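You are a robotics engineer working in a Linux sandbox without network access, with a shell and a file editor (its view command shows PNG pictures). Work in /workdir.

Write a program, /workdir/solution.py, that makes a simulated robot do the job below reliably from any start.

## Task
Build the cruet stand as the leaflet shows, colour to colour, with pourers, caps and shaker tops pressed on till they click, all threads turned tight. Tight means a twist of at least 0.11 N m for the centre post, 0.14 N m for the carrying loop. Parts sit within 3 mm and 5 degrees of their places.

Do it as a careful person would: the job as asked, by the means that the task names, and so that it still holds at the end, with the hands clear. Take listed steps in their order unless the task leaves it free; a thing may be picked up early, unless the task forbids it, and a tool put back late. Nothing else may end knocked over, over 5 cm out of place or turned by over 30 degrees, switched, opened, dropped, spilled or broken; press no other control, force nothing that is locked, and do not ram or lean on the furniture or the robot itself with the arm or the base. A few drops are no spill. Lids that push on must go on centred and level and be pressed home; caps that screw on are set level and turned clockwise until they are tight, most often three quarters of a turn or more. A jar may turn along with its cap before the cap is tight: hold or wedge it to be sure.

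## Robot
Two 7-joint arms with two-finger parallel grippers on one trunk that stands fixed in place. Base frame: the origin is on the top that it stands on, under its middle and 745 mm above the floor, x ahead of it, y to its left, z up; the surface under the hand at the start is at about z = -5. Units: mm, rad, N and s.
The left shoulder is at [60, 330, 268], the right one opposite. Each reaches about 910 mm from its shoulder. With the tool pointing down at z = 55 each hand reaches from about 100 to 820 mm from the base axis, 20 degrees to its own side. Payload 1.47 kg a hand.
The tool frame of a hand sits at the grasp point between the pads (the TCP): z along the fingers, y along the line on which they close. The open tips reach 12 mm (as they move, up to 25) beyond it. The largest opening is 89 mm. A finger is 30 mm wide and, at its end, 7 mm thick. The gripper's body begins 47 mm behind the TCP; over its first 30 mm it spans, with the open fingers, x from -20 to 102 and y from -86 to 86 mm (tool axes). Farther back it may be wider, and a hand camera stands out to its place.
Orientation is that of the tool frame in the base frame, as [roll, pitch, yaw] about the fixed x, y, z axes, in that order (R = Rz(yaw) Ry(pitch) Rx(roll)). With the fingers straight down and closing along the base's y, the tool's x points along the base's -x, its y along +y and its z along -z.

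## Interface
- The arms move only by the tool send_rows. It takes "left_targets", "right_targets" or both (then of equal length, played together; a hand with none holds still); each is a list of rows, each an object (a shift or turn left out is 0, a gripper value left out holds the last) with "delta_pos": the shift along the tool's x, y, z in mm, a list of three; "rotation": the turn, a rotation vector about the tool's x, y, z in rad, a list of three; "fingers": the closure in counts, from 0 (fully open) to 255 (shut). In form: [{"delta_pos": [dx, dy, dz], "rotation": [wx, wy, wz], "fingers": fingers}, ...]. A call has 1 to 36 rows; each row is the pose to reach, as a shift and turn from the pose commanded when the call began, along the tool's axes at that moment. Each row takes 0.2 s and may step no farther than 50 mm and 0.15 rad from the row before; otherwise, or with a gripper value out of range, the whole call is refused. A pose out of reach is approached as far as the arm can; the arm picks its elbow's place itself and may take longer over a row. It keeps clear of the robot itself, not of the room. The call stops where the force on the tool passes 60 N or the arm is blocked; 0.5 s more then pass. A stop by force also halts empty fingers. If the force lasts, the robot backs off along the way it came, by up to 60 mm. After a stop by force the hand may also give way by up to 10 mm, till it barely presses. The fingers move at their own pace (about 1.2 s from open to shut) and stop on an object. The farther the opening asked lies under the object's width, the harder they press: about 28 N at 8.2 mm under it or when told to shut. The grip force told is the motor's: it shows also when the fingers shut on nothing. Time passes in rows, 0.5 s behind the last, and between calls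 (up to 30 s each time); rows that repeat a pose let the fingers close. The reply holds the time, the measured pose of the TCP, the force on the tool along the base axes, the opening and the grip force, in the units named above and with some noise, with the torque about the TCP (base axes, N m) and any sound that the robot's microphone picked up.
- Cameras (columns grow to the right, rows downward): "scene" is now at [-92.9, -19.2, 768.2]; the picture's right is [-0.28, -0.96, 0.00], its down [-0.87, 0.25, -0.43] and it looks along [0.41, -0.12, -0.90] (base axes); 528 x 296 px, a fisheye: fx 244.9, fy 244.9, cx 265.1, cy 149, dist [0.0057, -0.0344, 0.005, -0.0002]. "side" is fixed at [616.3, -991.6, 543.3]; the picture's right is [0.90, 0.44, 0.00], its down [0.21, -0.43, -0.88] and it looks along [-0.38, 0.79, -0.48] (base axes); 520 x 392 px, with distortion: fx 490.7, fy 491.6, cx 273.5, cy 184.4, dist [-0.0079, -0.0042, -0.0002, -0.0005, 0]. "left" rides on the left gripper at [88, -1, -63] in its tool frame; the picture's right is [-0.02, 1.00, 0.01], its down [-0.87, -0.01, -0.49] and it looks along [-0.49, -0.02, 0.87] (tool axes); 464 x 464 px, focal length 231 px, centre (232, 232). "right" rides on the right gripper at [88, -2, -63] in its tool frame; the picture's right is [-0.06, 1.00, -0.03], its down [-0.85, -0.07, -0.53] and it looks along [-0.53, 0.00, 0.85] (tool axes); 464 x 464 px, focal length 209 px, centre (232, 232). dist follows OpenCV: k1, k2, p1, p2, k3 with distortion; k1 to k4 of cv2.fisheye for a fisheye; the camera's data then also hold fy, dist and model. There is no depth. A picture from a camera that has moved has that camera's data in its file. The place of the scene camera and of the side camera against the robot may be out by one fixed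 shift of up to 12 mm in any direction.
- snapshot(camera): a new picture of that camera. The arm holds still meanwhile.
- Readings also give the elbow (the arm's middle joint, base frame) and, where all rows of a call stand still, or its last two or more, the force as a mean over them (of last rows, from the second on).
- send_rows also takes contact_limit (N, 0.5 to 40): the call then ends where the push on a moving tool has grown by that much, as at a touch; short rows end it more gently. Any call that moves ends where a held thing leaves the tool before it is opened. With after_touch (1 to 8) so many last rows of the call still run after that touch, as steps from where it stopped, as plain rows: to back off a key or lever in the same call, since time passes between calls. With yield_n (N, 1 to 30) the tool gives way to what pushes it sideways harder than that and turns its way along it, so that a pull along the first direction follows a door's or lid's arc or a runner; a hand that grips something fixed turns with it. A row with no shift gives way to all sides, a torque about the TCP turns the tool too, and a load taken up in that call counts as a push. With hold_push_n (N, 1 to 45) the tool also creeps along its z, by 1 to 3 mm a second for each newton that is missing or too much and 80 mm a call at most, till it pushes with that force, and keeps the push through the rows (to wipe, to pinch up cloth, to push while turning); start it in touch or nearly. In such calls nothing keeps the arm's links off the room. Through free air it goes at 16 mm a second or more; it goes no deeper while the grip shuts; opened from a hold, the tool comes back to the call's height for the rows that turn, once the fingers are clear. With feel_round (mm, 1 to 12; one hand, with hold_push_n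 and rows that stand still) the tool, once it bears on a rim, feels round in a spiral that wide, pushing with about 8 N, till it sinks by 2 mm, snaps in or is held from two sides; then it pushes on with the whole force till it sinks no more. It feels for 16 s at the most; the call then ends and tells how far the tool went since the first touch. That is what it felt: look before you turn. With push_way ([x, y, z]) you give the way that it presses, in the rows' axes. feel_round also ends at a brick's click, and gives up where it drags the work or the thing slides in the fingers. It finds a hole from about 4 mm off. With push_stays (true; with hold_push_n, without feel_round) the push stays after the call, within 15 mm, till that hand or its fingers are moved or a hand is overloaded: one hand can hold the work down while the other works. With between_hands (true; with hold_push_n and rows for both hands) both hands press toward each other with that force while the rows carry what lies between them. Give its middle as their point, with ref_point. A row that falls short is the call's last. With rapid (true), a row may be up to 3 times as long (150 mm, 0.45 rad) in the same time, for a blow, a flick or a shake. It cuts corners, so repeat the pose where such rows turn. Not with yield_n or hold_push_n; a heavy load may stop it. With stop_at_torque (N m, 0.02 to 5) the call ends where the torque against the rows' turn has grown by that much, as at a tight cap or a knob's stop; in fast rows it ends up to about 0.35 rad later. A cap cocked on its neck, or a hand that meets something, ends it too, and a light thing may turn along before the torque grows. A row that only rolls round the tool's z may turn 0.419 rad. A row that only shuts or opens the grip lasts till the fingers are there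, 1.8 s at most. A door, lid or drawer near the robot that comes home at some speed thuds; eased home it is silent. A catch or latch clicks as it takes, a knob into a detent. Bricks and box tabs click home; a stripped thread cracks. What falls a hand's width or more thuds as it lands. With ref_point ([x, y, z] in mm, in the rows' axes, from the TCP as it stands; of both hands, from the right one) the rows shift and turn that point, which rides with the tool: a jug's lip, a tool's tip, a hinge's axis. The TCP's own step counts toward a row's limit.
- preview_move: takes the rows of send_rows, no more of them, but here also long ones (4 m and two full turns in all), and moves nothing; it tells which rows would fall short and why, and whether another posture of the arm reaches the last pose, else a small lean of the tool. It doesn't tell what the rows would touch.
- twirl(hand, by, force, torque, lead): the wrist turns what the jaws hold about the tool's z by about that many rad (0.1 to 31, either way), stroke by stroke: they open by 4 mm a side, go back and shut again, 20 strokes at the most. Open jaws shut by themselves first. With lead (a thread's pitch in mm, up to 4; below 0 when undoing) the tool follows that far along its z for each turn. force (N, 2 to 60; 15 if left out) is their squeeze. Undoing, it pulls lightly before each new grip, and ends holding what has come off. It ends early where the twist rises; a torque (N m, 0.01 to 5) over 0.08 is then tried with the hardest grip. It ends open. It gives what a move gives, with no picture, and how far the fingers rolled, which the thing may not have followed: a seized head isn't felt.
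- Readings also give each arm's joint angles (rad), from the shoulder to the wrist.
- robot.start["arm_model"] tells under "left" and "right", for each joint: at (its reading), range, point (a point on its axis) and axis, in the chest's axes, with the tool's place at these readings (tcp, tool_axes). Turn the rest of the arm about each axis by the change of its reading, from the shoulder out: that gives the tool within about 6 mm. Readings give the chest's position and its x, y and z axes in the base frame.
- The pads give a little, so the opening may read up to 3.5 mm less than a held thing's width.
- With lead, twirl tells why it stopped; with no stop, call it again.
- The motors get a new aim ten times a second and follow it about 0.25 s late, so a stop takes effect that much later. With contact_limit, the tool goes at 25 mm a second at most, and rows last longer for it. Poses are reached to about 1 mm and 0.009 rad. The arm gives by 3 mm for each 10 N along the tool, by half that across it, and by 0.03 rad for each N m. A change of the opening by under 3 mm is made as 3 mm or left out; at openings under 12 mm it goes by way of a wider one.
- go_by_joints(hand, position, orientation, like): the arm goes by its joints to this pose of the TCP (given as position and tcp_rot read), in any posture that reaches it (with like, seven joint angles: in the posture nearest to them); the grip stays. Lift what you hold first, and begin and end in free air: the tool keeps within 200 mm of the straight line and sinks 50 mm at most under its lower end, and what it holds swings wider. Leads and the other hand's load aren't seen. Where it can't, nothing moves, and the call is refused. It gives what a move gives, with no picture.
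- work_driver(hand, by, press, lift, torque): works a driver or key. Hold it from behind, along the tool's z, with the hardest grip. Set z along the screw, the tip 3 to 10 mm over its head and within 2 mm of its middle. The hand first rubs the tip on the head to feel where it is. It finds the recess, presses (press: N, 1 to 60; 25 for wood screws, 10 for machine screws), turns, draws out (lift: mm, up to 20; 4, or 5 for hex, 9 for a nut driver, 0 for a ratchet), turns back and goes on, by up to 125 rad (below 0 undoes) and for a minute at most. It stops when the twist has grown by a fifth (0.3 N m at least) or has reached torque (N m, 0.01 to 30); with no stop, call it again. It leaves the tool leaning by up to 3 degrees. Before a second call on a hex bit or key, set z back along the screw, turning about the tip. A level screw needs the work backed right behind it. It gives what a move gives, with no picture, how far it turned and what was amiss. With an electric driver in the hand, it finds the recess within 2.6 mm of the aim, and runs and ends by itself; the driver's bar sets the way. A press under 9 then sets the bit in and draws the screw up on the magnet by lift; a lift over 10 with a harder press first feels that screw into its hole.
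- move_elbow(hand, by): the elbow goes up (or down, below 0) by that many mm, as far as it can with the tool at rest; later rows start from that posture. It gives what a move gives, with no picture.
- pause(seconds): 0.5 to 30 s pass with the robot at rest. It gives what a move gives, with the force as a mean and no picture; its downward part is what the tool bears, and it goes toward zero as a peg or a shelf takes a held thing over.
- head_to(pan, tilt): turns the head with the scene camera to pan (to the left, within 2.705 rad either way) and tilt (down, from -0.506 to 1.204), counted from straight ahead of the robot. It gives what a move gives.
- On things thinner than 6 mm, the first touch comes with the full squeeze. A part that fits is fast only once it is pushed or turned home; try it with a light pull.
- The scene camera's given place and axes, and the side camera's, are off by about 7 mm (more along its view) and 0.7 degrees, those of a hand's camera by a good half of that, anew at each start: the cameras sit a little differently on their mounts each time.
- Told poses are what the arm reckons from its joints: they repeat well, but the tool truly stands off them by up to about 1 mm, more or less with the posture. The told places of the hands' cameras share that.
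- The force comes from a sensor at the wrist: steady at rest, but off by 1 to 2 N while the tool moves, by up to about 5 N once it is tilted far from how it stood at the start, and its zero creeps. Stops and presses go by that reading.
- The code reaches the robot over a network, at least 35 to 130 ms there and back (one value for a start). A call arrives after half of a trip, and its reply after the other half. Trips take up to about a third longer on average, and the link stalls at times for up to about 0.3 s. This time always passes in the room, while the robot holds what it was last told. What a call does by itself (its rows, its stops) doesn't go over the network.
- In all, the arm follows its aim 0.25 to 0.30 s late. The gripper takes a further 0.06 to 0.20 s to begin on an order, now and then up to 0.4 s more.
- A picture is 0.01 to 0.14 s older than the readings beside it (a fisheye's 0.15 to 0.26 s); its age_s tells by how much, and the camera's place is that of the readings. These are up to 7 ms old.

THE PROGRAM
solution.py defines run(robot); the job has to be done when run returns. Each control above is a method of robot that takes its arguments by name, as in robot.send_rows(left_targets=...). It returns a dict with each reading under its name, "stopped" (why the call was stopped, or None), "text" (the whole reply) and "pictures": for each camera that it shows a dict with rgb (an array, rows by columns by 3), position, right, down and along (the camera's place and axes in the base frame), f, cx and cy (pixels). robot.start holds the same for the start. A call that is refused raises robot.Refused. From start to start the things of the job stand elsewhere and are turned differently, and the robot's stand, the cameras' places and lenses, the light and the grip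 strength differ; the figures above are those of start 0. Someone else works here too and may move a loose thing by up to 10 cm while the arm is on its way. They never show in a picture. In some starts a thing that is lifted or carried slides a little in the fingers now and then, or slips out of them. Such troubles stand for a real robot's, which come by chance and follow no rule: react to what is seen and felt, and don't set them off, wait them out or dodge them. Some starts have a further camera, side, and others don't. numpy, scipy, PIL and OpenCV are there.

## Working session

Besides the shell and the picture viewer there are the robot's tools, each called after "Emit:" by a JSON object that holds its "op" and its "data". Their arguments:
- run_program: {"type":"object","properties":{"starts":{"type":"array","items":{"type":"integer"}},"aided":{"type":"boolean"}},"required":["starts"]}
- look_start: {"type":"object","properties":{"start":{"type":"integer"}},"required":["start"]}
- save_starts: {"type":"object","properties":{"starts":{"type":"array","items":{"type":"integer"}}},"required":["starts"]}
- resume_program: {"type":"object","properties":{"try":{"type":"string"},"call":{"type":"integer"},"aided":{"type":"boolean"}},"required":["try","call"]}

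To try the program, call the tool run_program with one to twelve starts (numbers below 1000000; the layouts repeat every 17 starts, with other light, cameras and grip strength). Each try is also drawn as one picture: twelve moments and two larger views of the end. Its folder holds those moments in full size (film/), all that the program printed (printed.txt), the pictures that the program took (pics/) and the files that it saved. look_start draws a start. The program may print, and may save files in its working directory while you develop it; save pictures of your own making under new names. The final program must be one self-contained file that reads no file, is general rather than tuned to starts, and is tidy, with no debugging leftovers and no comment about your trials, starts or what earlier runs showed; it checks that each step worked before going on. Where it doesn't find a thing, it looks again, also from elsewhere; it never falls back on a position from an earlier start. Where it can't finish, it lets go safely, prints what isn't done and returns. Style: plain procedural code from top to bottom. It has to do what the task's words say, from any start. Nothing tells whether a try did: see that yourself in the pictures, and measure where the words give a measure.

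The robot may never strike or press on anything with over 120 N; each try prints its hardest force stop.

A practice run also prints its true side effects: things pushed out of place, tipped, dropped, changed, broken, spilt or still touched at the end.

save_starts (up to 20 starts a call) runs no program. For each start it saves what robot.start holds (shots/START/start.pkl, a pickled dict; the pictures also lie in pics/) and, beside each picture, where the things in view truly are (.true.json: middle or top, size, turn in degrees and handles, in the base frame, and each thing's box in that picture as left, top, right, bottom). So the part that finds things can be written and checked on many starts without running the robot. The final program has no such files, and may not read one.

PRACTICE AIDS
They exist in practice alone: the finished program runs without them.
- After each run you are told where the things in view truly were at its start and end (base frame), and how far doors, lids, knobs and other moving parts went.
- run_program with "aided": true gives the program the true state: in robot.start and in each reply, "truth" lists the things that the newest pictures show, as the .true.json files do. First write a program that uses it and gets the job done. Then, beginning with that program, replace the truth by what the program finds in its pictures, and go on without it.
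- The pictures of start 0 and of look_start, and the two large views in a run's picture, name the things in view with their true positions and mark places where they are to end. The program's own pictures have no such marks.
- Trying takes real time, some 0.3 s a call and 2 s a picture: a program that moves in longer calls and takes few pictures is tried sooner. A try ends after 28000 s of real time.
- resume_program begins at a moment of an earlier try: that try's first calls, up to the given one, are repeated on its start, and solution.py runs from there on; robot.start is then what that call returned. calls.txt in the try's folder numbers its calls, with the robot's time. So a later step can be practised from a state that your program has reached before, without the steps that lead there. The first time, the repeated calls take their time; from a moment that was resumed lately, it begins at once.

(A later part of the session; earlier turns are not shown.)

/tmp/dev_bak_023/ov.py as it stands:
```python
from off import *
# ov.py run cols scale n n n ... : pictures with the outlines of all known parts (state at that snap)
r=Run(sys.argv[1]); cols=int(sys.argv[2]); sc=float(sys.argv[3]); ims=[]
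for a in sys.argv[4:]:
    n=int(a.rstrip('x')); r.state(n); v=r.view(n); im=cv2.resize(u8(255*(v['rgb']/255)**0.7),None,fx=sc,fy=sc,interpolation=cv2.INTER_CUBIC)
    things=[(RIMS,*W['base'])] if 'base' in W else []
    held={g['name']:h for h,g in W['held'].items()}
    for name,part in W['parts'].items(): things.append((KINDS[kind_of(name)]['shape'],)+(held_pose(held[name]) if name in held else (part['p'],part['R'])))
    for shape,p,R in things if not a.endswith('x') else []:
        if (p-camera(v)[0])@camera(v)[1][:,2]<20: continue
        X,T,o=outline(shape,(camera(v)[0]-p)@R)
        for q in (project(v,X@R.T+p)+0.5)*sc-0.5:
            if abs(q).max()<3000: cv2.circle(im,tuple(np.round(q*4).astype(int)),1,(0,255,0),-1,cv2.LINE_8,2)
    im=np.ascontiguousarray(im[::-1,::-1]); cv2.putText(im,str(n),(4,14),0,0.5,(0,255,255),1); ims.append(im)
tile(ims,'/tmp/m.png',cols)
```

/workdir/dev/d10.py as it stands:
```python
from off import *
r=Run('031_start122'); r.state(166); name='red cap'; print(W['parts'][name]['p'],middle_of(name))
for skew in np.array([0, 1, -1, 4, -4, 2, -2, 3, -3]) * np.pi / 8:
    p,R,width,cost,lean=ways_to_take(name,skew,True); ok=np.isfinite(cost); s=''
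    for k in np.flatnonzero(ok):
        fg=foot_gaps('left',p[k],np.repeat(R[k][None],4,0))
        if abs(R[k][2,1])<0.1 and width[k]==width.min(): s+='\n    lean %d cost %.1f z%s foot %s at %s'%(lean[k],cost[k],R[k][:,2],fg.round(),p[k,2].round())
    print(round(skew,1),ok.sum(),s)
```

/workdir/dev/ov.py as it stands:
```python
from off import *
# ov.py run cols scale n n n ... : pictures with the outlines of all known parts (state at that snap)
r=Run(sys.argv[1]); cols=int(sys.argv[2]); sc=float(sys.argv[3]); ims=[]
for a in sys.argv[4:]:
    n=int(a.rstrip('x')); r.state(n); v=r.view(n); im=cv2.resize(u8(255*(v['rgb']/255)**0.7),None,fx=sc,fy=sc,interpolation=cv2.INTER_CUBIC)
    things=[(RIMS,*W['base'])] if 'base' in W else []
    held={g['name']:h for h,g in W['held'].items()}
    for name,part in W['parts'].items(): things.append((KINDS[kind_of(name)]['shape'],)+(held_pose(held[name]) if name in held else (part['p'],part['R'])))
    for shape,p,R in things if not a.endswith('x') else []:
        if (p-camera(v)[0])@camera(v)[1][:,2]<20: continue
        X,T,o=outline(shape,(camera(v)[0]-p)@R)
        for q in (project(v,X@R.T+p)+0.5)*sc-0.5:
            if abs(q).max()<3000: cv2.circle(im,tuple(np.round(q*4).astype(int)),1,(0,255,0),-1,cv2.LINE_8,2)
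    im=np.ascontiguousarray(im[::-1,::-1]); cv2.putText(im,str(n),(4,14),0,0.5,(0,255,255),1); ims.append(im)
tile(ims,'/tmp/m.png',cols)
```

```bash
cd /workdir/runs; for d in 030_* 031_*; do echo -n "$d: "; grep -E "\] (base|plate) " $d/log.txt | awk '{ if ($3=="base" && NF>8) printf "b%s ", $NF; else if ($3=="plate") printf "p%s ", $NF}' | cut -c1-230; echo; done
```

```text
030_start57: p0.77 b0.05 p0.93 b0.02 p0.65 p0.42 p0.8 p0.53 p0.91 p0.65 p0.61 p0.6 p0.72 p-2.05 p-1.95 p-1.98 p-2.0 p-1.95 p-1.96 p-2.0 p-1.97 p-2.02 p-2.01 p-1.83 p-2.22 p-2.03 p-2.01 p-1.93 p-1.91 

030_start59: b2.08 b2.01 p121.19 b2.05 p121.11 b1.95 p121.18 p121.06 p121.18 p121.06 p121.12 p121.21 p121.3 p121.26 p121.35 p121.28 p121.43 p121.34 p121.6 p121.57 p121.74 p121.65 p121.84 p121.81 p121.89 p121.68 p121.81 p121.71 p121.6 

030_start60: b-4.48 p-4.8 b-4.27 p-4.79 b-4.55 p-5.1 p-4.96 p-5.02 p-5.05 p-5.13 p-4.97 p-4.76 p-4.91 p-4.93 p-4.78 p-5.07 p-4.89 p-4.88 p-4.84 p-4.9 p-4.65 p-4.58 p-4.64 p-4.8 p-2.63 p-4.98 p-4.88 p-4.93 

030_start63: b3.54 b3.57 p64.56 b3.63 p64.55 b3.31 p65.28 p65.01 p65.17 p65.49 p64.44 p65.25 p64.94 p64.63 p64.93 p65.22 p64.89 p65.12 p65.1 p65.08 p65.1 p65.2 p65.04 p65.31 p65.02 p64.87 p65.0 p64.95 p65.18 

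030_start65: b-0.88 p-1.49 p-1.42 b-0.92 p-1.49 p-1.49 p-1.31 p-1.47 p-1.61 p-1.49 p-1.66 p-1.44 p-1.61 p-1.57 p-1.57 p-1.63 p-1.6 p-1.6 p-1.58 p-1.75 p-1.42 p-1.4 p-1.47 p-1.25 p-1.57 p-1.57 p-1.66 

030_start67: b-6.02 p-65.33 b-6.01 p-65.45 b-6.24 p-65.74 p-65.65 p-65.65 p-65.6 p-65.77 p-65.73 p-65.68 p-65.58 p-65.59 p-65.71 p-63.39 p-65.8 p-65.66 p-65.71 p-65.64 p-65.48 p-65.5 p-65.48 p-65.68 p-65.67 p-65.66 p-65.68 p-65.35 

030_start69: b4.64 p64.23 p64.19 b4.52 p62.87 p63.83 p64.23 p64.53 p64.25 p65.02 p65.3 p65.4 p65.28 p65.24 p65.29 p65.23 p65.32 p65.56 p65.56 p65.04 p65.55 p65.3 p65.52 p65.26 p65.35 p65.46 p65.27 

030_start70: b-7.09 b-7.13 b-7.26 b-7.27 b-7.12 p-7.74 b-7.22 p-7.73 b-11.78 p-12.2 b-11.44 p-12.11 p-12.28 p-12.17 p-12.08 p-11.93 p-12.09 p-12.04 p-12.1 p-11.82 p-11.97 p-12.16 p-12.05 p-11.85 p-11.79 p-11.97 p-11.98 p-12.06 p-11.96 p-14.35 

030_start72: p0.47 b-0.99 p3.88 b-1.06 p3.32 p1.52 p1.19 p0.99 p0.84 p0.82 p0.89 p0.74 p0.6 p0.75 p0.6 p0.74 p0.65 p0.74 p0.88 p0.7 p0.76 p0.95 p0.81 p0.78 p0.86 p0.74 p0.55 

030_start75: b-2.75 p-3.15 p-3.41 b-2.67 p-3.36 p-3.59 p-3.68 p-3.51 p-3.33 p-3.45 p-3.19 p-3.43 p-3.46 p-3.39 p-3.35 p-3.18 p-3.51 p-3.22 p-3.28 p-3.4 p-3.4 p-3.44 p-3.14 p-3.09 p-3.55 p-3.39 p-3.36 

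030_start78: b3.93 p-55.91 p-55.86 p-55.87 p-56.17 p-55.91 p-55.9 p-55.9 p-55.81 p-53.35 p-56.15 p-55.61 p-55.62 p-55.74 p-55.62 p-55.65 p-55.54 p-55.77 p-55.76 p-55.82 p-55.65 p-55.6 p-55.82 p-55.74 p-55.65 p-55.79 

030_start81: p-115.36 p-115.41 b5.18 p-115.6 p-115.59 p-115.53 p-115.38 p-115.53 p-115.52 p-115.4 p-115.41 p-115.53 p-115.85 p-115.44 p-114.87 p-115.57 p-115.49 p-115.37 p-115.5 p-115.14 p-115.15 p-115.11 p-115.17 p-115.27 p-115.17 p-115.1 

031_start100: b-4.49 p-63.84 b-4.52 p-63.79 b-4.5 p-66.79 p-66.56 p-66.43 p-66.47 p-66.12 p-66.18 p-66.05 p-66.08 p-66.28 p-66.27 p-65.99 p-65.82 p-66.12 p-65.94 p-66.02 p-65.86 p-66.03 p-66.03 p-65.95 p-66.08 p-65.98 p-66.31 p-66.08 

031_start102: b3.53 p4.05 b3.57 p4.1 p3.93 p3.95 p3.85 p4.01 p3.84 p3.84 p3.99 p4.12 p3.97 p3.83 p4.01 p4.21 p3.84 p3.83 p3.93 p3.79 p3.89 p3.83 p3.93 p3.95 p3.79 p3.89 p3.8 

031_start103: b4.32 b4.43 p63.76 b4.37 p64.09 p63.33 p63.19 p63.54 p63.56 p63.56 p63.56 p63.32 p63.46 p63.36 p63.73 p63.46 p63.81 p63.69 p63.73 p63.64 p63.72 p63.71 p63.84 p63.56 p63.81 p63.91 p63.59 p63.45 

031_start105: b3.01 b2.88 p-56.48 p-56.33 b2.69 p-56.39 p-56.59 p-56.72 p-56.58 p-56.79 p-56.64 p-56.47 p-56.35 p-56.53 p-56.48 p-56.71 p-56.62 p-56.56 p-56.57 p-56.62 p-56.75 p-56.81 p-56.59 p-56.51 p-56.61 p-56.83 p-56.73 p-56.87 

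031_start107: b-4.11 p-3.51 b-4.15 p-3.57 b-4.02 p-3.72 p-3.88 p-3.63 p-3.63 p-3.82 p-3.46 p-3.6 p-3.49 p-3.72 p-5.07 p-4.08 p-3.45 p-3.68 p-3.91 p-3.67 p-3.66 p-3.74 p-3.73 p-3.6 p-3.79 p-3.52 p-3.73 p-3.89 

031_start113: b-6.51 b-6.52 p-6.79 p-7.02 b-6.83 p-7.15 p-7.24 p-7.25 p-7.26 p-7.41 p-7.28 p-7.16 p-7.26 p-7.3 p-7.14 p-7.48 p-7.27 p-7.18 p-7.12 p-7.17 p-7.16 p-6.97 p-7.01 p-6.96 p-7.27 p-7.15 p-7.22 p-7.28 

031_start114: b3.45 b3.42 p64.29 p64.35 b3.56 p64.36 p64.07 p64.34 p64.86 p64.89 p64.64 p64.73 p64.28 p64.19 p64.28 p64.24 p64.27 p64.29 p64.09 p64.33 p64.13 p64.15 p64.09 p61.17 p64.27 p64.23 p64.17 p64.12 

031_start117: b-4.47 p-63.82 b-4.53 p-57.49 b-4.53 p-58.1 p-59.65 p-61.02 p-61.93 p-63.32 p-64.91 p-65.17 p-65.77 p-65.18 p-65.19 p-65.74 p-65.94 p-65.9 p-65.88 p-65.92 p-67.7 p-65.97 p-66.19 p-66.18 p-67.85 p-66.04 p-65.57 p-65.89 p-66.08 p-66

031_start119: p4.19 p4.18 p4.03 p3.96 p4.02 p3.97 p3.93 p3.96 p4.07 p4.05 p3.77 p3.88 p3.89 p3.93 p3.95 p3.85 p4.0 p4.06 p4.02 p3.77 p4.02 p3.91 p3.94 p3.98 p3.97 

031_start122: b3.22 p0.03 b2.85 p-0.03 b2.8 p-0.2 p1.69 p2.43 p3.48 p3.4 p3.93 p3.89 p4.0 p3.63 p3.97 p4.01 p4.22 p3.98 p4.04 p3.73 p3.76 p3.69 p3.9 p3.6 p3.78 p3.71 p3.82 

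031_start124: b-4.13 b-4.16 p-3.42 p-3.46 p-4.96 p-4.93 p-4.8 p-4.53 p-4.59 p-4.61 p-4.64 p-4.68 p-4.68 p-4.59 p-4.62 p-4.7 p-4.88 p-4.93 p-4.97 p-4.64 p-4.61 p-4.6 p-4.71 p-4.62 p-4.69 p-4.63 p-4.62 

031_start130: b-6.13 p-66.59 p-68.21 b-6.39 p-68.15 p-67.81 p-67.5 p-67.37 p-67.69 p-67.57 p-70.45 p-67.09 p-67.71 p-67.44 p-66.73 p-66.47 p-67.29 p-64.99 p-66.03 p-66.59 p-66.51 p-66.61 p-66.85 p-67.2 p-66.93 p-66.49 p-66.75 
```

```bash
cd /workdir/dev; ./ls1 031_start117 | cut -c1-260 | head -32; grep -nE "\] (base|plate|==|lean|INSPECT) " ../runs/031_start117/log.txt | head -75 | cut -c1-140
```

```text
# 031_start117

104 post 0: M0.57 <L,0,0.0,0.0,0.8,1.0> S0.61 H-1.0/0.62 H-2.0/0.52 p3 STOP(the torque grew by the amoun) t.05 t.06 t.06 t.11 t.1 t.14 t.14 t.23 t.37 I0.49 [0.1 -0.17 -0.05]
255 plate 0: M0.65 <L,0,0.0,0.4,2.1,4.7> S0.54 H-2.0/0.42 H-2.5/0.35 p-1 I0.58 [-0.6 0.16 -0.75]
294 sleeve 0: M0.82 <R,0,0.0,0.0,0.3,1.8> S0.72 H-0.5/0.65 H-1.0/0.71 p-1 I0.68 [0.27 -0.43 0.74]
334 loop 0: M0.61 <R,-60,0.0,1.3,3.0,3.9> S0.62 H-1.5/0.57 H-1.0/0.52 {stud 6.5} p5 STOP(the torque grew by the amoun) t.1 t.18 t.24 t.28 I0.47 [-0.21 -0.33 -0.66]
557 orange shaker 0: M0.52 <L,-20,0.0,0.0,0.2,1.5> S0.48 H-2.0/0.5 H-1.5/0.47 p5 p13 p4 p4 p3 p3 I0.55 [-2.3 -5.55 2.24]
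657 green shaker 0: M0.56 <R,-20,0.0,0.0,0.5,7.3> S0.54 H-1.0/0.55 H-1.0/0.51 p9 p5 p14 p12 p4 p4 I0.52 [0.26 0.83 -1.72]
758 black cruet 0: M0.55 <R,-20,0.0,0.0,0.1,0.6> S0.52 H0.5/0.51 H1.0/0.59 p10 p39 p6 p37 p5 p4 I0.56 [-2.54 -0.58 1.22]
839 yellow cruet 0: M0.51 <L,-20,0.0,0.0,0.1,1.3> S0.49 H0.5/0.53 H0.5/0.47 p8 p5 p5 p13 p5 p5 <L,-20,0.0,1.4,2.3,2.8> S0.38 I0.46 [4.87 0.12 1. ]
965 blue cruet 0: M0.57 <R,-20,0.0,0.0,0.1,0.4> S0.51 H1.0/0.46 H0.5/0.44 p1 I0.54 [-1.05 4.86 0.17]
1009 red cruet 0: M0.52 <R,-20,0.0,0.0,0.1,1.5> S0.49 H0.5/0.5 H0.5/0.54 p10 p10 p5 p10 p1 I0.51 [2.04 3.41 1.02]
1094 black pourer 0: M0.56 <R,-45,0.0,0.0,3.2,4.2> S0.46 H-3.0/0.45 H-1.5/0.52 p9 p9 PRESS <R,-20,0.0,0.7,1.4,1.6> S0.25 I0.34 [-4.41 -4.19 -0.59]
1205 black pourer 1: I0.3 [-0.65 0.19 0.81]
1225 black pourer 2: I0.3 [0.32 -0.34 0.53]
1246 black pourer 3: I0.32 [-0.34 0.14 0.09]
1266 black pourer 4: I0.32 [0.15 0.02 0.42]
1287 black pourer 5: I0.33 [0.31 -0.87 -0.29]
1309 yellow pourer 0: M0.49 <R,-45,0.0,0.0,1.7,2.9> S0.5 H-1.5/0.41 H-1.0/0.43 *snap p-1 <R,-45,0.0,0.4,0.8,2.7> S0.26 <R,-45,0.0,0.7,1.5,2.0> S0.37 I0.57 [1.86 -1.65 -0.66]
1395 blue pourer 0: M0.45 <L,90,0.0,4.0,6.5,8.1> S0.03
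1410 blue pourer 1: M0.03 A M0.56 <L,90,0.0,4.1,8.1,10.6> S0.51 H-0.5/0.37 H1.0/0.49 *snap p-2 I0.68 [-0.01 -1.01 -1.75]
1497 red pourer 0: M0.47 <R,-35,1.6,3.9,10.5,11.9> S0.6 REACH {grip failed 50.7 5.61}
1518 red pourer 1: M0.56 <R,-35,1.6,10.3,16.7,18.2> S0.59 REACH {grip failed 45.6 7.95}
1539 red pourer 2: M0.51 <R,-35,1.6,12.1,19.1,20.0> S0.52 REACH
1574 red pourer 3: M0.55 <L,-45,0.0,0.0,1.8,3.6> S0.51 H-3.0/0.47 H-1.5/0.51 *snap p-1 <L,-20,0.0,0.5,1.4,2.7> S0.27 I0.56 [-2.41 -7.41 0.35] <R,-45,0.0,0.0,1.1,1.4> S0.4 I0.56 [2.9 0.72 -1.03]
1673 black pourer 0: I0.26 [-0.46 3.9 3.08]
1690 black pourer 1: I0.27 [0.02 0.56 2.47]
1707 black pourer 2: I0.27 [-0.43 -1.12 2.22]
1723 black pourer 3: I0.25 [0.29 0.08 2.46]
1740 black pourer 4: I0.25 [-0.23 0.18 2.79]
1756 black pourer 5: I0.26 [0.29 0.79 2.42]
1773 yellow cap 0: M0.66 <R,-75,0.0,4.2,6.2,7.3> S0.57 H-1.5/0.6 H-1.0/0.62 p-1 *snap <R,-45,0.0,0.4,0.7,1.7> S0.57 <R,-45,0.0,0.8,1.5,2.7> S0.55 I0.71 [0.7 0.76 -0.18]
5:[7.5 5] base 3.38 [304. -72.  18.]
81:[104.6 284] == post 0
175:[255.2 462] base 0.88 [-0.06 -0.94 -0.18] -4.54
176:[255.2 462] INSPECT post 0.49 [ 0.1  -0.17 -0.05] 0.08 [31, 32]
177:[255.2 462] == plate 0
212:[294.2 500] base 0.49 [ 0.15 -0.33 -0.1 ] -4.47
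213:[294.2 500] plate 0.65 [-0.61  0.22 29.49] -63.82
214:[294.2 501] INSPECT plate 0.58 [-0.6   0.16 -0.75] 0.24 [38, 39]
215:[294.2 501] == sleeve 0
250:[334.8 539] base 0.62 [ 0.36  0.67 -0.24] -4.53
251:[334.8 540] plate 0.71 [ 0.6  -0.23 29.82] -57.49
252:[334.8 540] INSPECT sleeve 0.68 [ 0.27 -0.43  0.74] 0.28 [45, 46]
253:[334.8 540] == loop 0
368:[557.0 844] base 0.57 [ 2.08  1.05 -0.89] -4.53
369:[557.0 845] plate 0.68 [ 0.45 -0.14 28.79] -58.1
370:[557.0 845] INSPECT loop 0.47 [-0.21 -0.33 -0.66] 0.33 [53, 54]
371:[557.0 845] == orange shaker 0
457:[657.4 984] plate 0.66 [ 0.76  1.17 28.97] -59.65
458:[657.4 985] lean orange shaker 0.44 0.5 [ 0.06 -0.1   0.99]
459:[657.4 985] INSPECT orange shaker 0.55 [-2.3  -5.55  2.24] 1.07 [60, 61]
460:[657.4 985] == green shaker 0
549:[758.5 1126] plate 0.73 [-0.5   1.88 29.53] -61.02
550:[758.5 1126] lean green shaker 0.52 0.53 [-0.01  0.12  0.99]
551:[758.5 1126] INSPECT green shaker 0.52 [ 0.26  0.83 -1.72] 0.54 [67, 68]
552:[758.5 1126] == black cruet 0
629:[839.7 1260] plate 0.68 [ 1.49 -1.28 29.12] -61.93
630:[839.7 1260] lean black cruet 0.49 0.42 [0.05 0.11 0.99]
631:[839.7 1260] INSPECT black cruet 0.56 [-2.54 -0.58  1.22] 1.11 [74, 75]
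632:[839.7 1260] == yellow cruet 0
717:[942.2 1443] plate 0.78 [ 0.09 -0.65 29.93] -63.32
718:[942.2 1444] lean yellow cruet 0.32 0.47 [0.12 0.01 0.99]
738:[965.4 1476] plate 0.79 [ 0.19 -0.09 30.01] -64.91
739:[965.4 1476] lean yellow cruet 0.47 0.44 [0.1  0.07 0.99]
740:[965.4 1476] INSPECT yellow cruet 0.46 [4.87 0.12 1.  ] 0.4 [84, 85]
741:[965.4 1476] == blue cruet 0
780:[1009.1 1535] plate 0.44 [ 0.26  0.47 29.07] -65.17
781:[1009.1 1535] lean blue cruet 0.47 0.39 [-0.01  0.12  0.99]
782:[1009.1 1535] INSPECT blue cruet 0.54 [-1.05  4.86  0.17] 0.26 [91, 92]
783:[1009.1 1535] == red cruet 0
858:[1094.9 1670] plate 0.34 [-0.54 -0.95 28.97] -65.77
859:[1094.9 1670] lean red cruet 0.51 0.4 [-0.01  0.12  0.99]
860:[1094.9 1670] INSPECT red cruet 0.51 [2.04 3.41 1.02] 0.23 [98, 99]
861:[1094.9 1670] == black pourer 0
943:[1180.3 1814] plate 0.27 [ 0.13 -1.42 29.05] -65.18
944:[1180.3 1814] lean black cruet 0.12 0.37 [-0.09 -0.16  0.98]
965:[1205.3 1836] plate 0.31 [ 0.22 -1.33 28.89] -65.19
966:[1205.3 1837] lean black cruet 0.36 0.3 [-0.11  0.04  0.99]
967:[1205.3 1837] INSPECT black pourer 0.34 [-4.41 -4.19 -0.59] 0.14 [108, 109]
968:[1205.3 1837] == black pourer 1
981:[1225.8 1852] plate 0.4 [ 0.32 -0.63 29.19] -65.74
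982:[1225.8 1852] lean black cruet 0.3 0.32 [-0.09 -0.08  0.99]
983:[1225.8 1852] INSPECT black pourer 0.3 [-0.65  0.19  0.81] 0.06 [110, 111]
984:[1225.8 1852] == black pourer 2
997:[1246.4 1868] plate 0.43 [ 0.61 -0.81 29.06] -65.94
998:[1246.4 1868] lean black cruet 0.32 0.33 [-0.09 -0.08  0.99]
999:[1246.4 1868] INSPECT black pourer 0.3 [ 0.32 -0.34  0.53] 0.04 [112, 113]
1000:[1246.4 1868] == black pourer 3
1013:[1266.8 1884] plate 0.42 [ 0.41 -0.68 29.09] -65.9
1014:[1266.8 1884] lean black cruet 0.32 0.32 [-0.09 -0.08  0.99]
1015:[1266.8 1884] INSPECT black pourer 0.32 [-0.34  0.14  0.09] 0.07 [114, 115]
1016:[1266.8 1884] == black pourer 4
1029:[1287.7 1900] plate 0.4 [ 0.43 -0.59 29.26] -65.88
1030:[1287.7 1900] lean black cruet 0.32 0.32 [-0.12 -0.02  0.99]
1031:[1287.7 1900] INSPECT black pourer 0.32 [0.15 0.02 0.42] 0.05 [116, 117]
1032:[1287.7 1900] == black pourer 5
1045:[1309.3 1916] plate 0.42 [ 0.21 -0.58 29.11] -65.92
1046:[1309.3 1917] lean black cruet 0.31 0.31 [-0.09 -0.08  0.99]
1047:[1309.3 1917] INSPECT black pourer 0.33 [ 0.31 -0.87 -0.29] 0.02 [118, 119]
1048:[1309.3 1917] == yellow pourer 0
1090:[1354.7 1971] plate 0.52 [-0.98  0.44 28.6 ] -67.7
1091:[1354.7 1971] lean yellow cruet 0.1 0.32 [0.12 0.01 0.99]
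1111:[1374.8 1994] plate 0.54 [ 1.6 -1.8 29.2] -65.97
1112:[1374.8 1994] lean yellow cruet 0.17 0.27 [ 0.11 -0.06  0.99]
1131:[1395.3 2021] plate 0.42 [ 0.48  0.03 29.35] -66.19
1132:[1395.3 2021] INSPECT yellow pourer 0.57 [ 1.86 -1.65 -0.66] 0.08 [131, 132]
```

```bash
cd /workdir/dev; sed -n 228,250p ../runs/031_start117/log.txt | cut -c1-200; echo; sed -n 385,425p ../runs/031_start117/log.txt | cut -c1-200; for r in 030_start72 031_start100 031_start122 031_start130; do ./ls1 $r | grep -E "shaker|cruet" | cut -c1-200; done
```

```text
[308.7 512] still there sleeve 0.72
[311.2 514]    . right [ 461.5 -255.9   90. ] e [-0.08  0.23 -0.29] F [ 0.1 -0.2  0.2] T [0.04 0.01 0.01] w 35.4 0.2
[312.5 515]    . right [ 461.5 -255.9   90.1] e [-0.08  0.23 -0.19] F [-0.2 -0.3  0. ] T [ 0.03 -0.05  0.01] w 24.1 27.6
[313.5 516]    . right [ 461.4 -255.7  130.3] e [-0.18  0.43  0.01] F [ 0.1  0.  -0.4] T [0.   0.01 0.  ] w 24.1 27.9
[313.5 517]    snap 43 right
[313.5 517] in hand sleeve -0.5 0.65
[315.2 518]    . right [ 362.7 -120.9  260.5] e [-0.34 -0.01  0.5 ] F [ 0.  -0.2 -0.4] T [ 0.02 -0.01  0.01] w 24.1 27.8
[316.2 519]    . right [307.6 -82.  262.5] e [-0.59 -0.03 -0.11] F [ 0.1  0.  -0.3] T [0.01 0.01 0.01] w 24.1 28.4
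[316.2 520]    snap 44 right
[316.2 520] in hand sleeve -1.0 0.71
[317.2 521]    . right [308.1 -82.3 262.4] e [-0.09 -0.33 -0.21] F [ 0.2 -0.2 -0.4] T [0.03 0.02 0.01] w 24.1 27.9
[324.8 530]    . right [308.3 -81.8 148.1] e [0.11 0.17 5.49] F [ 0.6  0.5 -0.2] T [ 0.05 -0.01  0.01] w 24.1 28.2 stopped in row 35 (right hand): the force on the tool changed by as much as was asked
[325.8 532]    . right [308.5 -81.6 147.9] e [0.31 0.37 5.29] F [ 0.2 -0.1  0.3] T [0.03 0.02 0.01] w 24.1 28.2 stopped in row 2 (right hand): the force on the tool changed by as much as was asked; th
[325.8 532] poke 0 0 -0.71 [0. 0. 0.]
[327.1 533]    . right [308.5 -81.7 147.9] e [ 0.  -0.1  0. ] F [ 0.3 -0.2  0. ] T [0.03 0.04 0.01] w 30.9 0.1
[327.9 534]    . right [308.6 -81.9 151.1] e [ 0.1 -0.3  0.2] F [ 0.1 -0.4 -0.2] T [0.06 0.   0.01] w 30.9 0.0
[329.1 535]    . right [308.  -82.1 195.9] e [-0.4  -0.63  0.  ] F [ 0.2  0.3 -0.3] T [-0.03  0.01  0.01] w 30.9 0.3
[330.3 536]    . right [307.6 -82.8 240.7] e [-0.05 -0.5  -0.34] F [ 0.1 -0.3 -0.3] T [0.03 0.02 0.  ] w 30.9 0.2
[331.9 536]    . right [307.5 -82.6 240.7] e [-0.15 -0.3  -0.34] F [ 0.2 -0.3 -0.2] T [0.04 0.03 0.  ] w 88.7 0.0
[331.9 537]    snap 45 right
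[334.8 538]    . right [286.6 -69.7 238.4] e [-0.24  0.04 -0.23] F [-0.1  0.4 -0.3] T [-0.07 -0.03  0.  ] w 88.7 0.1
[334.8 539]    snap 46 right
[334.8 539] base 0.62 [ 0.36  0.67 -0.24] -4.53

[572.3 857]    . left [390.5 265.2  74.3] e [ 0.22  0.36 -0.05] F [-0.1 -0.1  0.5] T [-0.01 -0.03  0.01] w 52.0 0.1
[573.5 859]    . left [390.4 265.   74.5] e [0.12 0.16 0.15] F [ 0.2 -0.2  0.8] T [0.   0.   0.03] w 40.1 28.5
[574.5 860]    . left [390.  265.1 114.2] e [-0.28  0.26 -0.15] F [ 0.3 -0.1 -0.8] T [-0.02  0.03  0.03] w 40.1 28.2
[574.5 860]    snap 58 left
[574.5 860] in hand orange shaker -2.0 0.5
[577.1 863]    . left [240.6 -39.5 250.4] e [-0.77 -0.49  0.04] F [ 0.4 -0.1 -0.8] T [0.02 0.09 0.02] w 40.1 28.1
[578.1 865]    . left [257.6 -44.2 203.1] e [ 0.17  0.73 -0.28] F [ 0.3  0.  -1. ] T [0.   0.05 0.02] w 40.1 27.8
[578.1 865]    snap 59 left
[578.1 865] in hand orange shaker -1.5 0.47
[579.0 866]    . left [254.4 -50.8 203. ] e [ 0.01  0.01 -0.38] F [ 0.4  0.  -0.9] T [0.   0.08 0.01] w 40.1 28.0
[584.5 871]    . left [254.4 -50.7 110. ] e [ 0.01  0.11 -0.38] F [ 0.2 -0.1 -0.6] T [0.01 0.05 0.02] w 40.1 27.5
[586.0 874]    . left [255.6 -49.7 105.7] e [-1.83 -4.77  5.32] F [ 0.1 -1.1 -1. ] T [-0.08  0.09 -0.01] w 40.1 27.9 stopped in row 4 (left hand): the force on the tool changed by as much as was asked
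[587.2 876]    . left [255.3 -49.9 106.4] e [-2.13 -4.97  6.02] F [ 0.3 -1.4 -0.7] T [-0.09  0.1   0.  ] w 40.1 28.2 stopped in row 3 (left hand): the force on the tool changed by as much as was asked
[588.7 879]    . left [255.1 -49.2 101.4] e [-2.33 -4.27 19.02] F [ 0.  -2.7 -1. ] T [-0.11  0.11 -0.01] w 40.1 27.8 stopped in row 4 (left hand): the force on the tool changed by as much as was asked
[590.1 881]    . left [255.6 -49.8  98.4] e [-1.83 -4.87 16.02] F [-0.7 -3.6 -1.2] T [-0.17  0.14 -0.01] w 40.1 28.1 stopped in row 4 (left hand): the force on the tool changed by as much as was asked
[591.4 884]    . left [255.4 -49.3  96.7] e [-2.03 -4.37 14.32] F [ 0.1 -1.3 -0.7] T [-0.05  0.11  0.  ] w 40.1 28.0 stopped in row 3 (left hand): the force on the tool changed by as much as was asked
[592.9 887]    . left [255.5 -49.3  92.2] e [-1.93 -4.37  9.82] F [-0.1 -2.6 -1. ] T [-0.09  0.05 -0.01] w 40.1 28.2 stopped in row 5 (left hand): the force on the tool changed by as much as was asked
[594.1 889]    . left [255.7 -49.3  92.4] e [-1.73 -4.37 10.02] F [-0.5 -2.9 -0.6] T [-0.08  0.14  0.  ] w 40.1 27.7 stopped in row 3 (left hand): the force on the tool changed by as much as was asked
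[594.1 889] poke 0 0 4.8 [-3.04 -5.88  0.  ]
[595.5 891]    . left [255.6 -47.6 130.3] e [-0.1   1.7  -1.08] F [ 0.4  0.  -0.9] T [0.   0.08 0.  ] w 40.1 27.4
[596.4 892]    . left [252.3 -48.6 130.9] e [-0.03  1.45 -0.48] F [ 0.6 -0.2 -0.9] T [0.03 0.11 0.02] w 40.1 28.5
[598.2 895]    . left [253.1 -49.4 110.7] e [0.77 0.65 0.32] F [ 3.2 -1.8 -0.3] T [-0.08 -0.05  0.01] w 40.1 27.8
[599.6 898]    . left [253.7 -48.8 106.9] e [-1.67 -4.63  6.52] F [ 1.3 -2.9 -0.9] T [-0.12  0.04  0.01] w 40.1 28.1 stopped in row 4 (left hand): the force on the tool changed by as much as was asked
[601.0 900]    . left [253.8 -48.6 105.8] e [-1.57 -4.43  5.42] F [ 1.4 -3.4 -0.7] T [-0.12  0.01  0.02] w 40.1 28.0 stopped in row 3 (left hand): the force on the tool changed by as much as was asked
[602.3 903]    . left [253.7 -48.4 105.8] e [-1.67 -4.23  5.42] F [ 1.4 -2.9 -0.5] T [-0.11  0.05  0.02] w 40.1 28.3 stopped in row 3 (left hand): the force on the tool changed by as much as was asked
[603.9 906]    . left [253.6 -48.6 100.1] e [-1.77 -4.43 17.72] F [ 1.3 -3.  -0.7] T [-0.12  0.01  0.01] w 40.1 27.9 stopped in row 5 (left hand): the force on the tool changed by as much as was asked
[605.1 908]    . left [253.9 -48.3 100.5] e [-1.47 -4.13 18.12] F [ 1.7 -3.5 -0.9] T [-0.14  0.03  0.01] w 40.1 28.3 stopped in row 3 (left hand): the force on the tool changed by as much as was asked
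[605.1 908] poke -1 0 12.62 [-3.04 -5.88  0.  ]
[606.3 910]    . left [253.3 -45.5 129.9] e [-0.6   2.8  -1.48] F [ 0.4 -0.2 -0.8] T [0.02 0.09 0.01] w 40.1 27.6
[607.1 911]    . left [256.5 -49.  130.2] e [ 0.05  2.57 -1.18] F [ 0.4 -0.1 -1. ] T [0.01 0.07 0.01] w 40.1 27.9
[609.0 914]    . left [256.1 -49.3 109.7] e [-0.35  2.27 -0.68] F [ 0.2 -0.3 -0.8] T [0.   0.09 0.01] w 40.1 27.8
[610.3 916]    . left [256.2 -48.6 106.8] e [-3.3  -2.91  6.42] F [ 0.3 -1.  -0.8] T [0.01 0.1  0.03] w 40.1 28.1 stopped in row 4 (left hand): the force on the tool changed by as much as was asked; t
[611.4 918]    . left [256.5 -49.  106.5] e [-3.   -3.31  6.12] F [-1.8 -1.6 -1.1] T [-0.04  0.19  0.01] w 40.1 27.7 stopped in row 3 (left hand): the force on the tool changed by as much as was asked
[613.2 921]    . left [256.4 -48.2  98. ] e [-3.1  -2.51 15.62] F [-1.8 -2.3 -0.9] T [-0.06  0.18 -0.02] w 40.1 28.1 stopped in row 6 (left hand): the force on the tool changed by as much as was asked
[614.5 923]    . left [256.4 -48.4  94.6] e [-3.1  -2.71 12.22] F [-0.6 -0.9 -0.7] T [0.02 0.11 0.01] w 40.1 27.7 stopped in row 4 (left hand): the force on the tool changed by as much as was asked; t
[615.8 926]    . left [256.4 -48.5  91.4] e [-3.1  -2.81  9.02] F [-0.3 -0.4  0.6] T [-0.02  0.13  0.01] w 40.1 27.7 stopped in row 3 (left hand): the force on the tool changed by as much as was asked
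[616.9 928]    . left [256.4 -48.3  91.4] e [-3.1  -2.61  9.02] F [-0.2 -0.5  0.6] T [0.01 0.13 0.02] w 40.1 27.8 stopped in row 3 (left hand): the force on the tool changed by as much as was asked; t
[616.9 928] poke 1 0 3.6 [-3.04 -5.88  0.  ]
[618.3 930]    . left [257.2 -48.3 131.6] e [0.8  0.   0.22] F [ 0.5 -0.2 -0.9] T [0.02 0.09 0.01] w 40.1 27.6
[619.1 931]    . left [255.8 -48.7 131.4] e [0.65 0.05 0.02] F [ 0.5  0.  -0.9] T [0.   0.09 0.  ] w 40.1 28.2
[620.9 933]    . left [255.8 -48.6 110.5] e [0.65 0.15 0.12] F [ 0.5 -0.4 -0.8] T [-0.01  0.1   0.01] w 40.1 27.7
541 orange shaker 0: M0.6 <R,-20,0.0,0.0,0.5,1.7> S0.53 H-1.0/0.54 H-1.0/0.46 p4 p34 p3 p3 p1 I0.55 [-1.71 -3.4 -1.32]
620 green shaker 0: M0.56 <L,-30,0.0,0.3,2.4,6.2> S0.58 H-0.5/0.52 H-0.5/0.41 p5 p-1 I0.54 [2.03 -3.86 -1.82]
683 black cruet 0: M0.55 <R,-20,0.0,0.0,0.2,0.7> S0.56 H0.5/0.61 H0.5/0.57 p1 I0.57 [-2.93 -1.13 -2.16]
729 yellow cruet 0: M0.58 <R,-30,0.0,0.3,0.8,1.4> S0.47 H-3.0/0.49 H-3.0/0.49 p1 I0.5 [2.81 -0.04 1.45]
767 blue cruet 0: M0.53 <L,-20,0.0,0.0,0.1,0.7> S0.51 H1.0/0.45 H1.5/0.52 p1 I0.5 [-1.75 1.75 0.76]
811 red cruet 0: M0.5 <L,-20,0.0,0.0,0.2,2.2> S0.56 H-0.5/0.64 H-0.5/0.44 p1 I0.51 [1.3 1.68 2.31]
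558 orange shaker 0: M0.57 <L,-20,0.0,0.0,0.2,2.4> S0.44 H-1.0/0.48 H0.5/0.43 p-1 I0.56 [-0.66 0.9 -1.76]
601 green shaker 0: M0.59 <R,-20,0.0,0.0,0.5,8.4> S0.53 H-1.0/0.58 H-0.5/0.58 p-1 I0.51 [-0.04 0.85 -1.66]
648 black cruet 0: M0.52 <R,-20,0.0,0.0,0.7,1.1> S0.54 H0.0/0.55 H0.5/0.46 p0 I0.54 [-0.51 0.45 -0.61]
690 yellow cruet 0: M0.53 <L,-30,0.0,0.3,0.4,1.6> S0.49 H-1.5/0.49 H-1.5/0.47 p1 I0.49 [-0.42 0.31 1.07]
734 blue cruet 0: M0.58 <R,-20,0.0,0.0,0.1,0.4> S0.54 H-2.0/0.47 H-1.5/0.43 p2 I0.48 [-0.47 -0.13 0.63]
774 red cruet 0: M0.53 <R,-20,0.0,0.0,0.1,0.6> S0.5 H1.5/0.51 H-2.0/0.6 p1 I0.53 [0.25 -0.28 1.41]
554 orange shaker 0: M0.59 <L,-20,0.0,0.0,0.2,2.5> S0.5 H-1.0/0.49 H-1.0/0.4 p-2 I0.55 [0.8 1.19 -2.05]
595 green shaker 0: M0.52 <L,-20,0.0,0.0,0.4,3.5> S0.52 H-2.0/0.57 H-2.0/0.54 p-2 I0.56 [-0.58 0.67 -1.61]
634 black cruet 0: M0.49 <R,-20,0.0,0.1,0.3,1.0> S0.49 H-0.5/0.44 H2.0/0.45 p1 I0.52 [0.86 0.24 0.58]
678 yellow cruet 0: M0.54 <R,-20,0.0,0.0,0.1,0.9> S0.55 H-0.5/0.54 H1.5/0.5 p0 I0.55 [-0.64 -1.12 1.64]
718 blue cruet 0: M0.56 <R,-20,0.0,0.0,0.7,1.0> S0.54 H1.5/0.4 H1.0/0.49 p0 I0.5 [0.33 -1.15 1.21]
757 red cruet 0: M0.56 <R,-20,0.0,0.0,0.2,1.4> S0.56 H2.0/0.62 H-0.5/0.43 p2 I0.52 [-0.98 -2.87 1.64]
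554 orange shaker 0: M0.52 <L,-30,0.0,0.3,0.7,3.6> S0.55 H0.0/0.68 H-2.0/0.51 p-2 I0.53 [0.76 0.34 -3.08]
598 green shaker 0: M0.56 <R,-20,0.0,0.0,0.2,2.0> S0.11
610 green shaker 1: M0.05 A M0.5 <R,-20,0.0,0.0,0.2,2.4> S0.52 H-1.5/0.51 H-1.0/0.43 p-2 I0.51 [0.06 -0.12 -1.38]
664 black cruet 0: M0.46 <R,-20,0.0,0.0,0.7,1.3> S0.49 H-1.0/0.42 H1.5/0.51 p1 I0.49 [0.27 0.23 0.8 ]
708 yellow cruet 0: M0.53 <R,-30,0.0,0.3,0.5,0.9> S0.45 H-2.5/0.47 H-2.0/0.51 p0 I0.49 [0.09 -0.64 -1.9 ]
745 blue cruet 0: M0.58 <R,-20,0.0,0.0,0.3,1.1> S0.51 H-2.5/0.5 H1.5/0.43 p1 I0.54 [0.61 -1.2 -1.46]
781 red cruet 0: M0.51 <L,-20,0.0,0.0,0.2,1.3> S0.51 H1.0/0.57 H0.5/0.47 p0 I0.44 [0.75 1.19 -0.11]
```

```bash
cd /workdir/dev; grep -h "\] lean " ../runs/03[01]_*/log.txt /dev/null | wc -l; for d in ../runs/03[01]_*; do grep "\] lean " $d/log.txt | awk -v d=$(basename $d) '{x=$7-$6; if (x>-0.035) print d, $1, $4, $5, $6, $7, x}'; done | grep -v start117; ./ls1 $(cd ../runs; ls -d 02[578]_* 03[01]_*) 2>/dev/null | grep -E "^#|(shaker|cruet) [0-9].* p-?[0-9]+ p" | grep -B1 -v "^#" | cut -c1-200
```

```text
551
030_start57 [591.5 orange shaker 0.53 0.51 -0.02
030_start59 [679.1 green shaker 0.44 0.45 0.01
030_start60 [653.5 green shaker 0.51 0.5 -0.01
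030_start63 [627.9 green shaker 0.46 0.43 -0.03
030_start63 [1513.2 green shaker 0.42 0.39 -0.03
030_start65 [599.8 orange shaker 0.52 0.49 -0.03
030_start65 [661.4 green shaker 0.57 0.54 -0.03
030_start65 [1377.2 green shaker 0.44 0.42 -0.02
030_start67 [579.1 orange shaker 0.48 0.49 0.01
030_start67 [666.4 green shaker 0.5 0.48 -0.02
030_start67 [1036.7 red cruet 0.36 0.33 -0.03
030_start69 [619.5 green shaker 0.53 0.52 -0.01
030_start69 [811.6 black cruet 0.34 0.31 -0.03
030_start70 [905.0 green shaker 0.52 0.49 -0.03
030_start70 [1732.2 orange shaker 0.51 0.48 -0.03
030_start75 [1359.4 orange shaker 0.46 0.43 -0.03
030_start78 [635.3 green shaker 0.49 0.46 -0.03
030_start81 [636.1 green shaker 0.46 0.43 -0.03
030_start81 [1376.0 orange shaker 0.5 0.48 -0.02
030_start81 [1516.0 orange shaker 0.49 0.48 -0.01
030_start81 [1523.8 green shaker 0.49 0.46 -0.03
031_start100 [648.1 green shaker 0.5 0.47 -0.03
031_start103 [627.6 green shaker 0.5 0.51 0.01
031_start103 [1505.0 green shaker 0.48 0.46 -0.02
031_start105 [580.1 orange shaker 0.51 0.48 -0.03
031_start113 [1551.0 green shaker 0.47 0.44 -0.03
031_start114 [614.1 green shaker 0.49 0.46 -0.03
031_start114 [1341.2 orange shaker 0.51 0.49 -0.02
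031_start114 [1381.6 green shaker 0.47 0.46 -0.01
031_start114 [1407.9 green shaker 0.48 0.47 -0.01
031_start122 [595.8 orange shaker 0.53 0.5 -0.03
031_start122 [1886.8 green shaker 0.47 0.44 -0.03
031_start122 [1913.7 green shaker 0.46 0.43 -0.03
031_start130 [598.5 orange shaker 0.49 0.46 -0.03
031_start130 [1544.2 orange shaker 0.47 0.45 -0.02
# 028_start50
596 red cruet 0: M0.57 <L,-20,0,0.0,0.2,2.0> S0.47 H-1.0/0.41 p8 p8 p8 p8 p8 p8 I0.51 [-0.58 0.73 0.53]
--
# 028_start55
659 yellow cruet 0: M0.55 <R,-30,0,0.3,0.9,2.4> S0.51 H-2.0/0.45 p4 p4 p4 p0 I0.45 [-1.06 -0.6 1.7 ]
--
# 030_start72
541 orange shaker 0: M0.6 <R,-20,0.0,0.0,0.5,1.7> S0.53 H-1.0/0.54 H-1.0/0.46 p4 p34 p3 p3 p1 I0.55 [-1.71 -3.4 -1.32]
620 green shaker 0: M0.56 <L,-30,0.0,0.3,2.4,6.2> S0.58 H-0.5/0.52 H-0.5/0.41 p5 p-1 I0.54 [2.03 -3.86 -1.82]
--
# 031_start107
747 blue cruet 0: M0.47 <L,-30,0.0,0.3,0.6,0.9> S0.39 H0.5/0.4 H0.0/0.51 p6 p6 p6 p6 p6 p6 I0.5 [0.37 0.17 1.32]
--
# 031_start114
614 black cruet 0: M0.57 <L,75,0.0,4.0,4.3,6.1> S0.53 H-1.5/0.43 H0.5/0.38 p5 p39 p2 I0.56 [-0.73 -0.13 -1.06]
# 031_start117
557 orange shaker 0: M0.52 <L,-20,0.0,0.0,0.2,1.5> S0.48 H-2.0/0.5 H-1.5/0.47 p5 p13 p4 p4 p3 p3 I0.55 [-2.3 -5.55 2.24]
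657 green shaker 0: M0.56 <R,-20,0.0,0.0,0.5,7.3> S0.54 H-1.0/0.55 H-1.0/0.51 p9 p5 p14 p12 p4 p4 I0.52 [0.26 0.83 -1.72]
758 black cruet 0: M0.55 <R,-20,0.0,0.0,0.1,0.6> S0.52 H0.5/0.51 H1.0/0.59 p10 p39 p6 p37 p5 p4 I0.56 [-2.54 -0.58 1.22]
839 yellow cruet 0: M0.51 <L,-20,0.0,0.0,0.1,1.3> S0.49 H0.5/0.53 H0.5/0.47 p8 p5 p5 p13 p5 p5 <L,-20,0.0,1.4,2.3,2.8> S0.38 I0.46 [4.87 0.12 1. ]
1009 red cruet 0: M0.52 <R,-20,0.0,0.0,0.1,1.5> S0.49 H0.5/0.5 H0.5/0.54 p10 p10 p5 p10 p1 I0.51 [2.04 3.41 1.02]
```

```bash
cd /workdir/dev; ./ls1 $(cd ../runs; ls -d 02[578]_* 03[01]_*) 2>/dev/null | grep -E "^#|(pourer|cap|top) [0-9].* p([3-9]|[1-9][0-9])" | grep -B1 -v "^#" | grep -v "^--" | cut -c1-200; for k in pourer cap top cruet shaker loop sleeve post plate; do echo -n "$k: "; for d in ../runs/03[01]_*; do [ $(basename $d) != 031_start117 ] && grep -h "INSPECT.*$k " $d/log.txt; done | sed "s/.*$k //" | awk '{print $1}' | sort -n | head -12 | tr '\n' ' '; echo; done
```

```text
# 025_start44
986 red pourer 0: M0.52 <R,90,0,4.0,5.2,6.6> S0.49 H-0.5/0.46 p8 *snap I0.64 [-0.32 0.45 -0.25]
1047 black cap 1: M0.69 <R,75,0,3.5,6.1,9.8> S0.62 H2.0/0.47 p3 PRESS *thud I0.34 [3.3 1.34 -1.01]
1231 black cap 5: M0.68 <R,-45,0,0.6,1.8,3.1> S0.74 H-0.5/0.8 p18 p17 p21 p3 I0.22 [3.72 -6.17 -4.49] I0.2 [-1.35 -3.98 1.89]
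1442 blue cap 0: M0.66 <R,-60,0,1.5,4.7,6.8> S0.69 H-0.5/0.6 p3 PRESS *snap I0.69 [0.14 0.84 -0.47]
1519 red cap 0: M0.6 <R,-60,0,1.5,5.2,7.3> S0.62 H0.0/0.74 p4 PRESS *snap I0.63 [0.04 0.17 -0.47]
# 025_start46
1198 black cap 0: REFUSED REFUSED M0.67 <L,60,0,2.8,3.3,5.6> S0.75 H2.5/0.66 p3 *snap I0.6 [0.45 -0.05 -0.61]
# 027_start54
1511 orange top 0: M0.75 <R,-20,0,1.8,2.4,4.9> S0.47 H1.0/0.54 p4 *snap I0.79 [0.47 0.1 -0.3 ]
# 028_start48
833 black pourer 1: M0.23 A M0.54 <R,90,0,4.3,5.1,9.3> S0.54 H1.0/0.44 p3 *snap I0.51 [0.91 0.03 0.41]
# 028_start52
1214 black pourer 0: M0.49 <L,60,0,2.3,5.7,7.8> S0.7 H0.0/0.61 p14 p5 *snap I0.52 [1.04 0.43 1.02]
1411 yellow pourer 1: A M0.34 <L,-20,0,0.4,0.6,1.0> S0.25 H3.5/0.17 p4 PRESS I0.28 [-1.59 -3.51 4.61] I0.2 [-2.38 -0.45 1.7 ]
# 028_start53
1213 green top 0: M0.73 <R,-20,0,1.8,2.1,3.4> S0.68 H-0.5/0.49 p6 p1 *snap I0.68 [-1.31 1.44 0.09]
1265 orange top 0: M0.75 <L,-15,0,0.6,0.8,6.1> S0.6 H0.0/0.7 p7 p7 p2 *snap I0.73 [2.57 1.04 0.53]
# 028_start54
1017 yellow pourer 1: M0.46 <R,75,0,2.5,2.9,4.3> S0.26 H-0.5/0.56 p13 p13 p13 p13 p0 *snap I0.63 [-2.06 -0.3 -0.96]
# 028_start55
855 blue pourer 0: M0.46 <L,75,0,2.6,3.4,5.7> S0.57 H-1.0/0.52 p12 p13 p13 p12 p12 p12 p12 p12 p12 p12 p12 p12 p12
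1368 yellow cap 0: M0.66 <R,-45,0,1.0,4.6,5.9> S0.77 H1.5/0.72 p19 p19 p3 *snap I0.62 [-0.08 0.12 -0.62]
# 028_start61
1071 red pourer 0: M0.58 <R,90,0,4.0,5.2,6.6> S0.49 H-0.5/0.48 p8 PRESS *snap I0.54 [-0.19 -1.32 -0.33]
# 028_start62
1214 yellow cap 1: M0.61 <L,-45,0,0.6,2.1,3.7> S0.74 H-0.5/0.75 p17 p17 p17 p17 p17 p17 p17 p1 *snap I0.67 [-0.92 -0.3 -0.34]
# 030_start57
979 blue pourer 2: M0.54 <L,-45,0.0,0.8,2.1,3.4> S0.56 H0.0/0.41 H0.5/0.33 p14 p13 p14 p13 p13 p11 p13 p13 p13 p10 p10 p10 p10 p10 p13
1193 black cap 0: M0.6 <R,90,0.0,4.0,7.4,10.5> S0.59 H0.0/0.7 H-0.5/0.48 p19 p19 p19 p19 p19 p19 p19 p19 p19 p19 p19 p19 p19 p19 p19
# 030_start67
1062 black cap 1: A M0.64 <R,-60,0.0,1.5,5.7,7.3> S0.56 H1.0/0.54 H-0.5/0.52 p17 p17 p1 *snap I0.64 [0.91 0.24 -0.61]
1316 green top 0: M0.7 <R,-20,0.0,1.8,2.1,10.1> S0.63 H-1.0/0.64 REFUSED REFUSED H-1.5/0.63 p3 *snap I0.7 [-1.37 0.52 -0.34]
# 030_start69
1146 black cap 0: M0.03 A A A A M0.05 A A A M0.6 <L,-35,0.0,4.5,8.5,9.3> S0.79 H-3.0/0.7 H1.0/0.5 p18 p2 *snap I0.64 [2.25 0.51 -0.66]
# 030_start78
959 red pourer 1: M0.04 A M0.49 <R,90,0.0,4.0,5.5,7.0> S0.46 H-1.0/0.55 H0.0/0.46 p10 p8 *snap I0.66 [-0.98 3.89 -0.89]
1232 red cap 1: A M0.62 <R,-45,0.0,0.6,2.3,3.0> S0.68 H-1.5/0.54 H-1.5/0.76 p15 p15 p-0 *snap I0.63 [-0.43 4.09 -0.2 ]
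# 031_start100
900 blue pourer 0: M0.49 <L,90,0.0,4.0,6.3,8.0> S0.51 H0.0/0.45 H1.5/0.37 p8 *snap I0.68 [0.44 0.66 -1.66]
# 031_start114
931 yellow pourer 0: M0.55 <R,90,0.0,4.0,5.0,6.3> S0.47 H0.5/0.45 H-1.0/0.37 p4 *snap I0.65 [-1.09 0.56 -0.13]
# 031_start117
1094 black pourer 0: M0.56 <R,-45,0.0,0.0,3.2,4.2> S0.46 H-3.0/0.45 H-1.5/0.52 p9 p9 PRESS <R,-20,0.0,0.7,1.4,1.6> S0.25 I0.34 [-4.41 -4.19 -0.59]
2042 orange top 0: M0.71 <R,-20,0.0,1.8,2.0,3.5> S0.59 H0.0/0.73 H0.5/0.55 p9 p9 p9 p7 p10 p10 p10 p10 p9 p7 p9 p6 p10 p10 p12 I0.49 [-1.68 1.14 0.39]
2163 orange top 1: M0.76 <L,-20,0.0,1.8,2.0,3.3> S0.51 H1.5/0.6 H0.0/0.62 p5 *snap I0.75 [-2.07 -5.36 -0.48]
2210 green top 0: M0.73 <R,-20,0.0,1.8,3.2,6.6> S0.59 H-0.5/0.6 H-0.5/0.7 p4 *snap I0.64 [-0.57 0.03 -0.63]
# 031_start122
956 blue pourer 0: M0.45 <L,-60,0.0,0.7,3.1,3.9> S0.51 H-1.0/0.55 H-1.0/0.49 p10 p-1 *snap I0.62 [2.59 -1.51 -1.12]
1835 green top 0: M0.69 <R,-15,0.0,1.4,1.8,7.3> S0.59 H-1.0/0.73 H-1.0/0.7 p6 p1 *snap I0.63 [-2.47 2.21 0.16]
# 031_start130
824 black pourer 0: M0.53 <R,-45,0.0,0.0,3.7,5.2> S0.63 H-1.0/0.37 H-0.5/0.43 p10 p10 p1 *snap I0.56 [3.16 -0.15 -0.78]
pourer: 0.39 0.43 0.45 0.45 0.46 0.47 0.48 0.49 0.49 0.5 0.5 0.51 
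cap: 0.48 0.49 0.5 0.5 0.5 0.52 0.52 0.53 0.53 0.53 0.54 0.54 
top: 0.57 0.57 0.58 0.59 0.6 0.6 0.61 0.61 0.61 0.62 0.62 0.62 
cruet: 0.44 0.45 0.46 0.46 0.47 0.47 0.47 0.47 0.47 0.48 0.48 0.48 
shaker: 0.44 0.46 0.46 0.49 0.49 0.5 0.5 0.51 0.51 0.51 0.51 0.51 
loop: 0.36 0.4 0.41 0.42 0.43 0.43 0.44 0.44 0.45 0.46 0.47 0.47 
sleeve: 0.56 0.58 0.59 0.61 0.61 0.65 0.65 0.67 0.67 0.67 0.68 0.69 
post: 0.42 0.43 0.43 0.44 0.44 0.44 0.44 0.44 0.45 0.46 0.46 0.46 
plate: 0.57 0.6 0.6 0.61 0.61 0.61 0.62 0.63 0.64 0.64 0.64 0.64 
```

```bash
cd /workdir/dev; python d10.py; ./ls1 031_start122 | grep "red cap" | cut -c1-200 | head -4; python ov.py 031_start122 3 0.8 163 164 165 2>&1 | tail -3
```

```text
[134.91 320.76   2.09] [134.48 309.26   2.08]
0.0 0 
0.4 0 
-0.4 0 
1.6 2 
-1.6 0 
0.8 0 
-0.8 0 
1.2 0 
-1.2 0 
1302 red cap 0: M0.67
1311 red cap 1: M0.59
1352 red cap 2: M0.59
1390 red cap 3: STOP(the arm was blocked (forearm) M0.62
```

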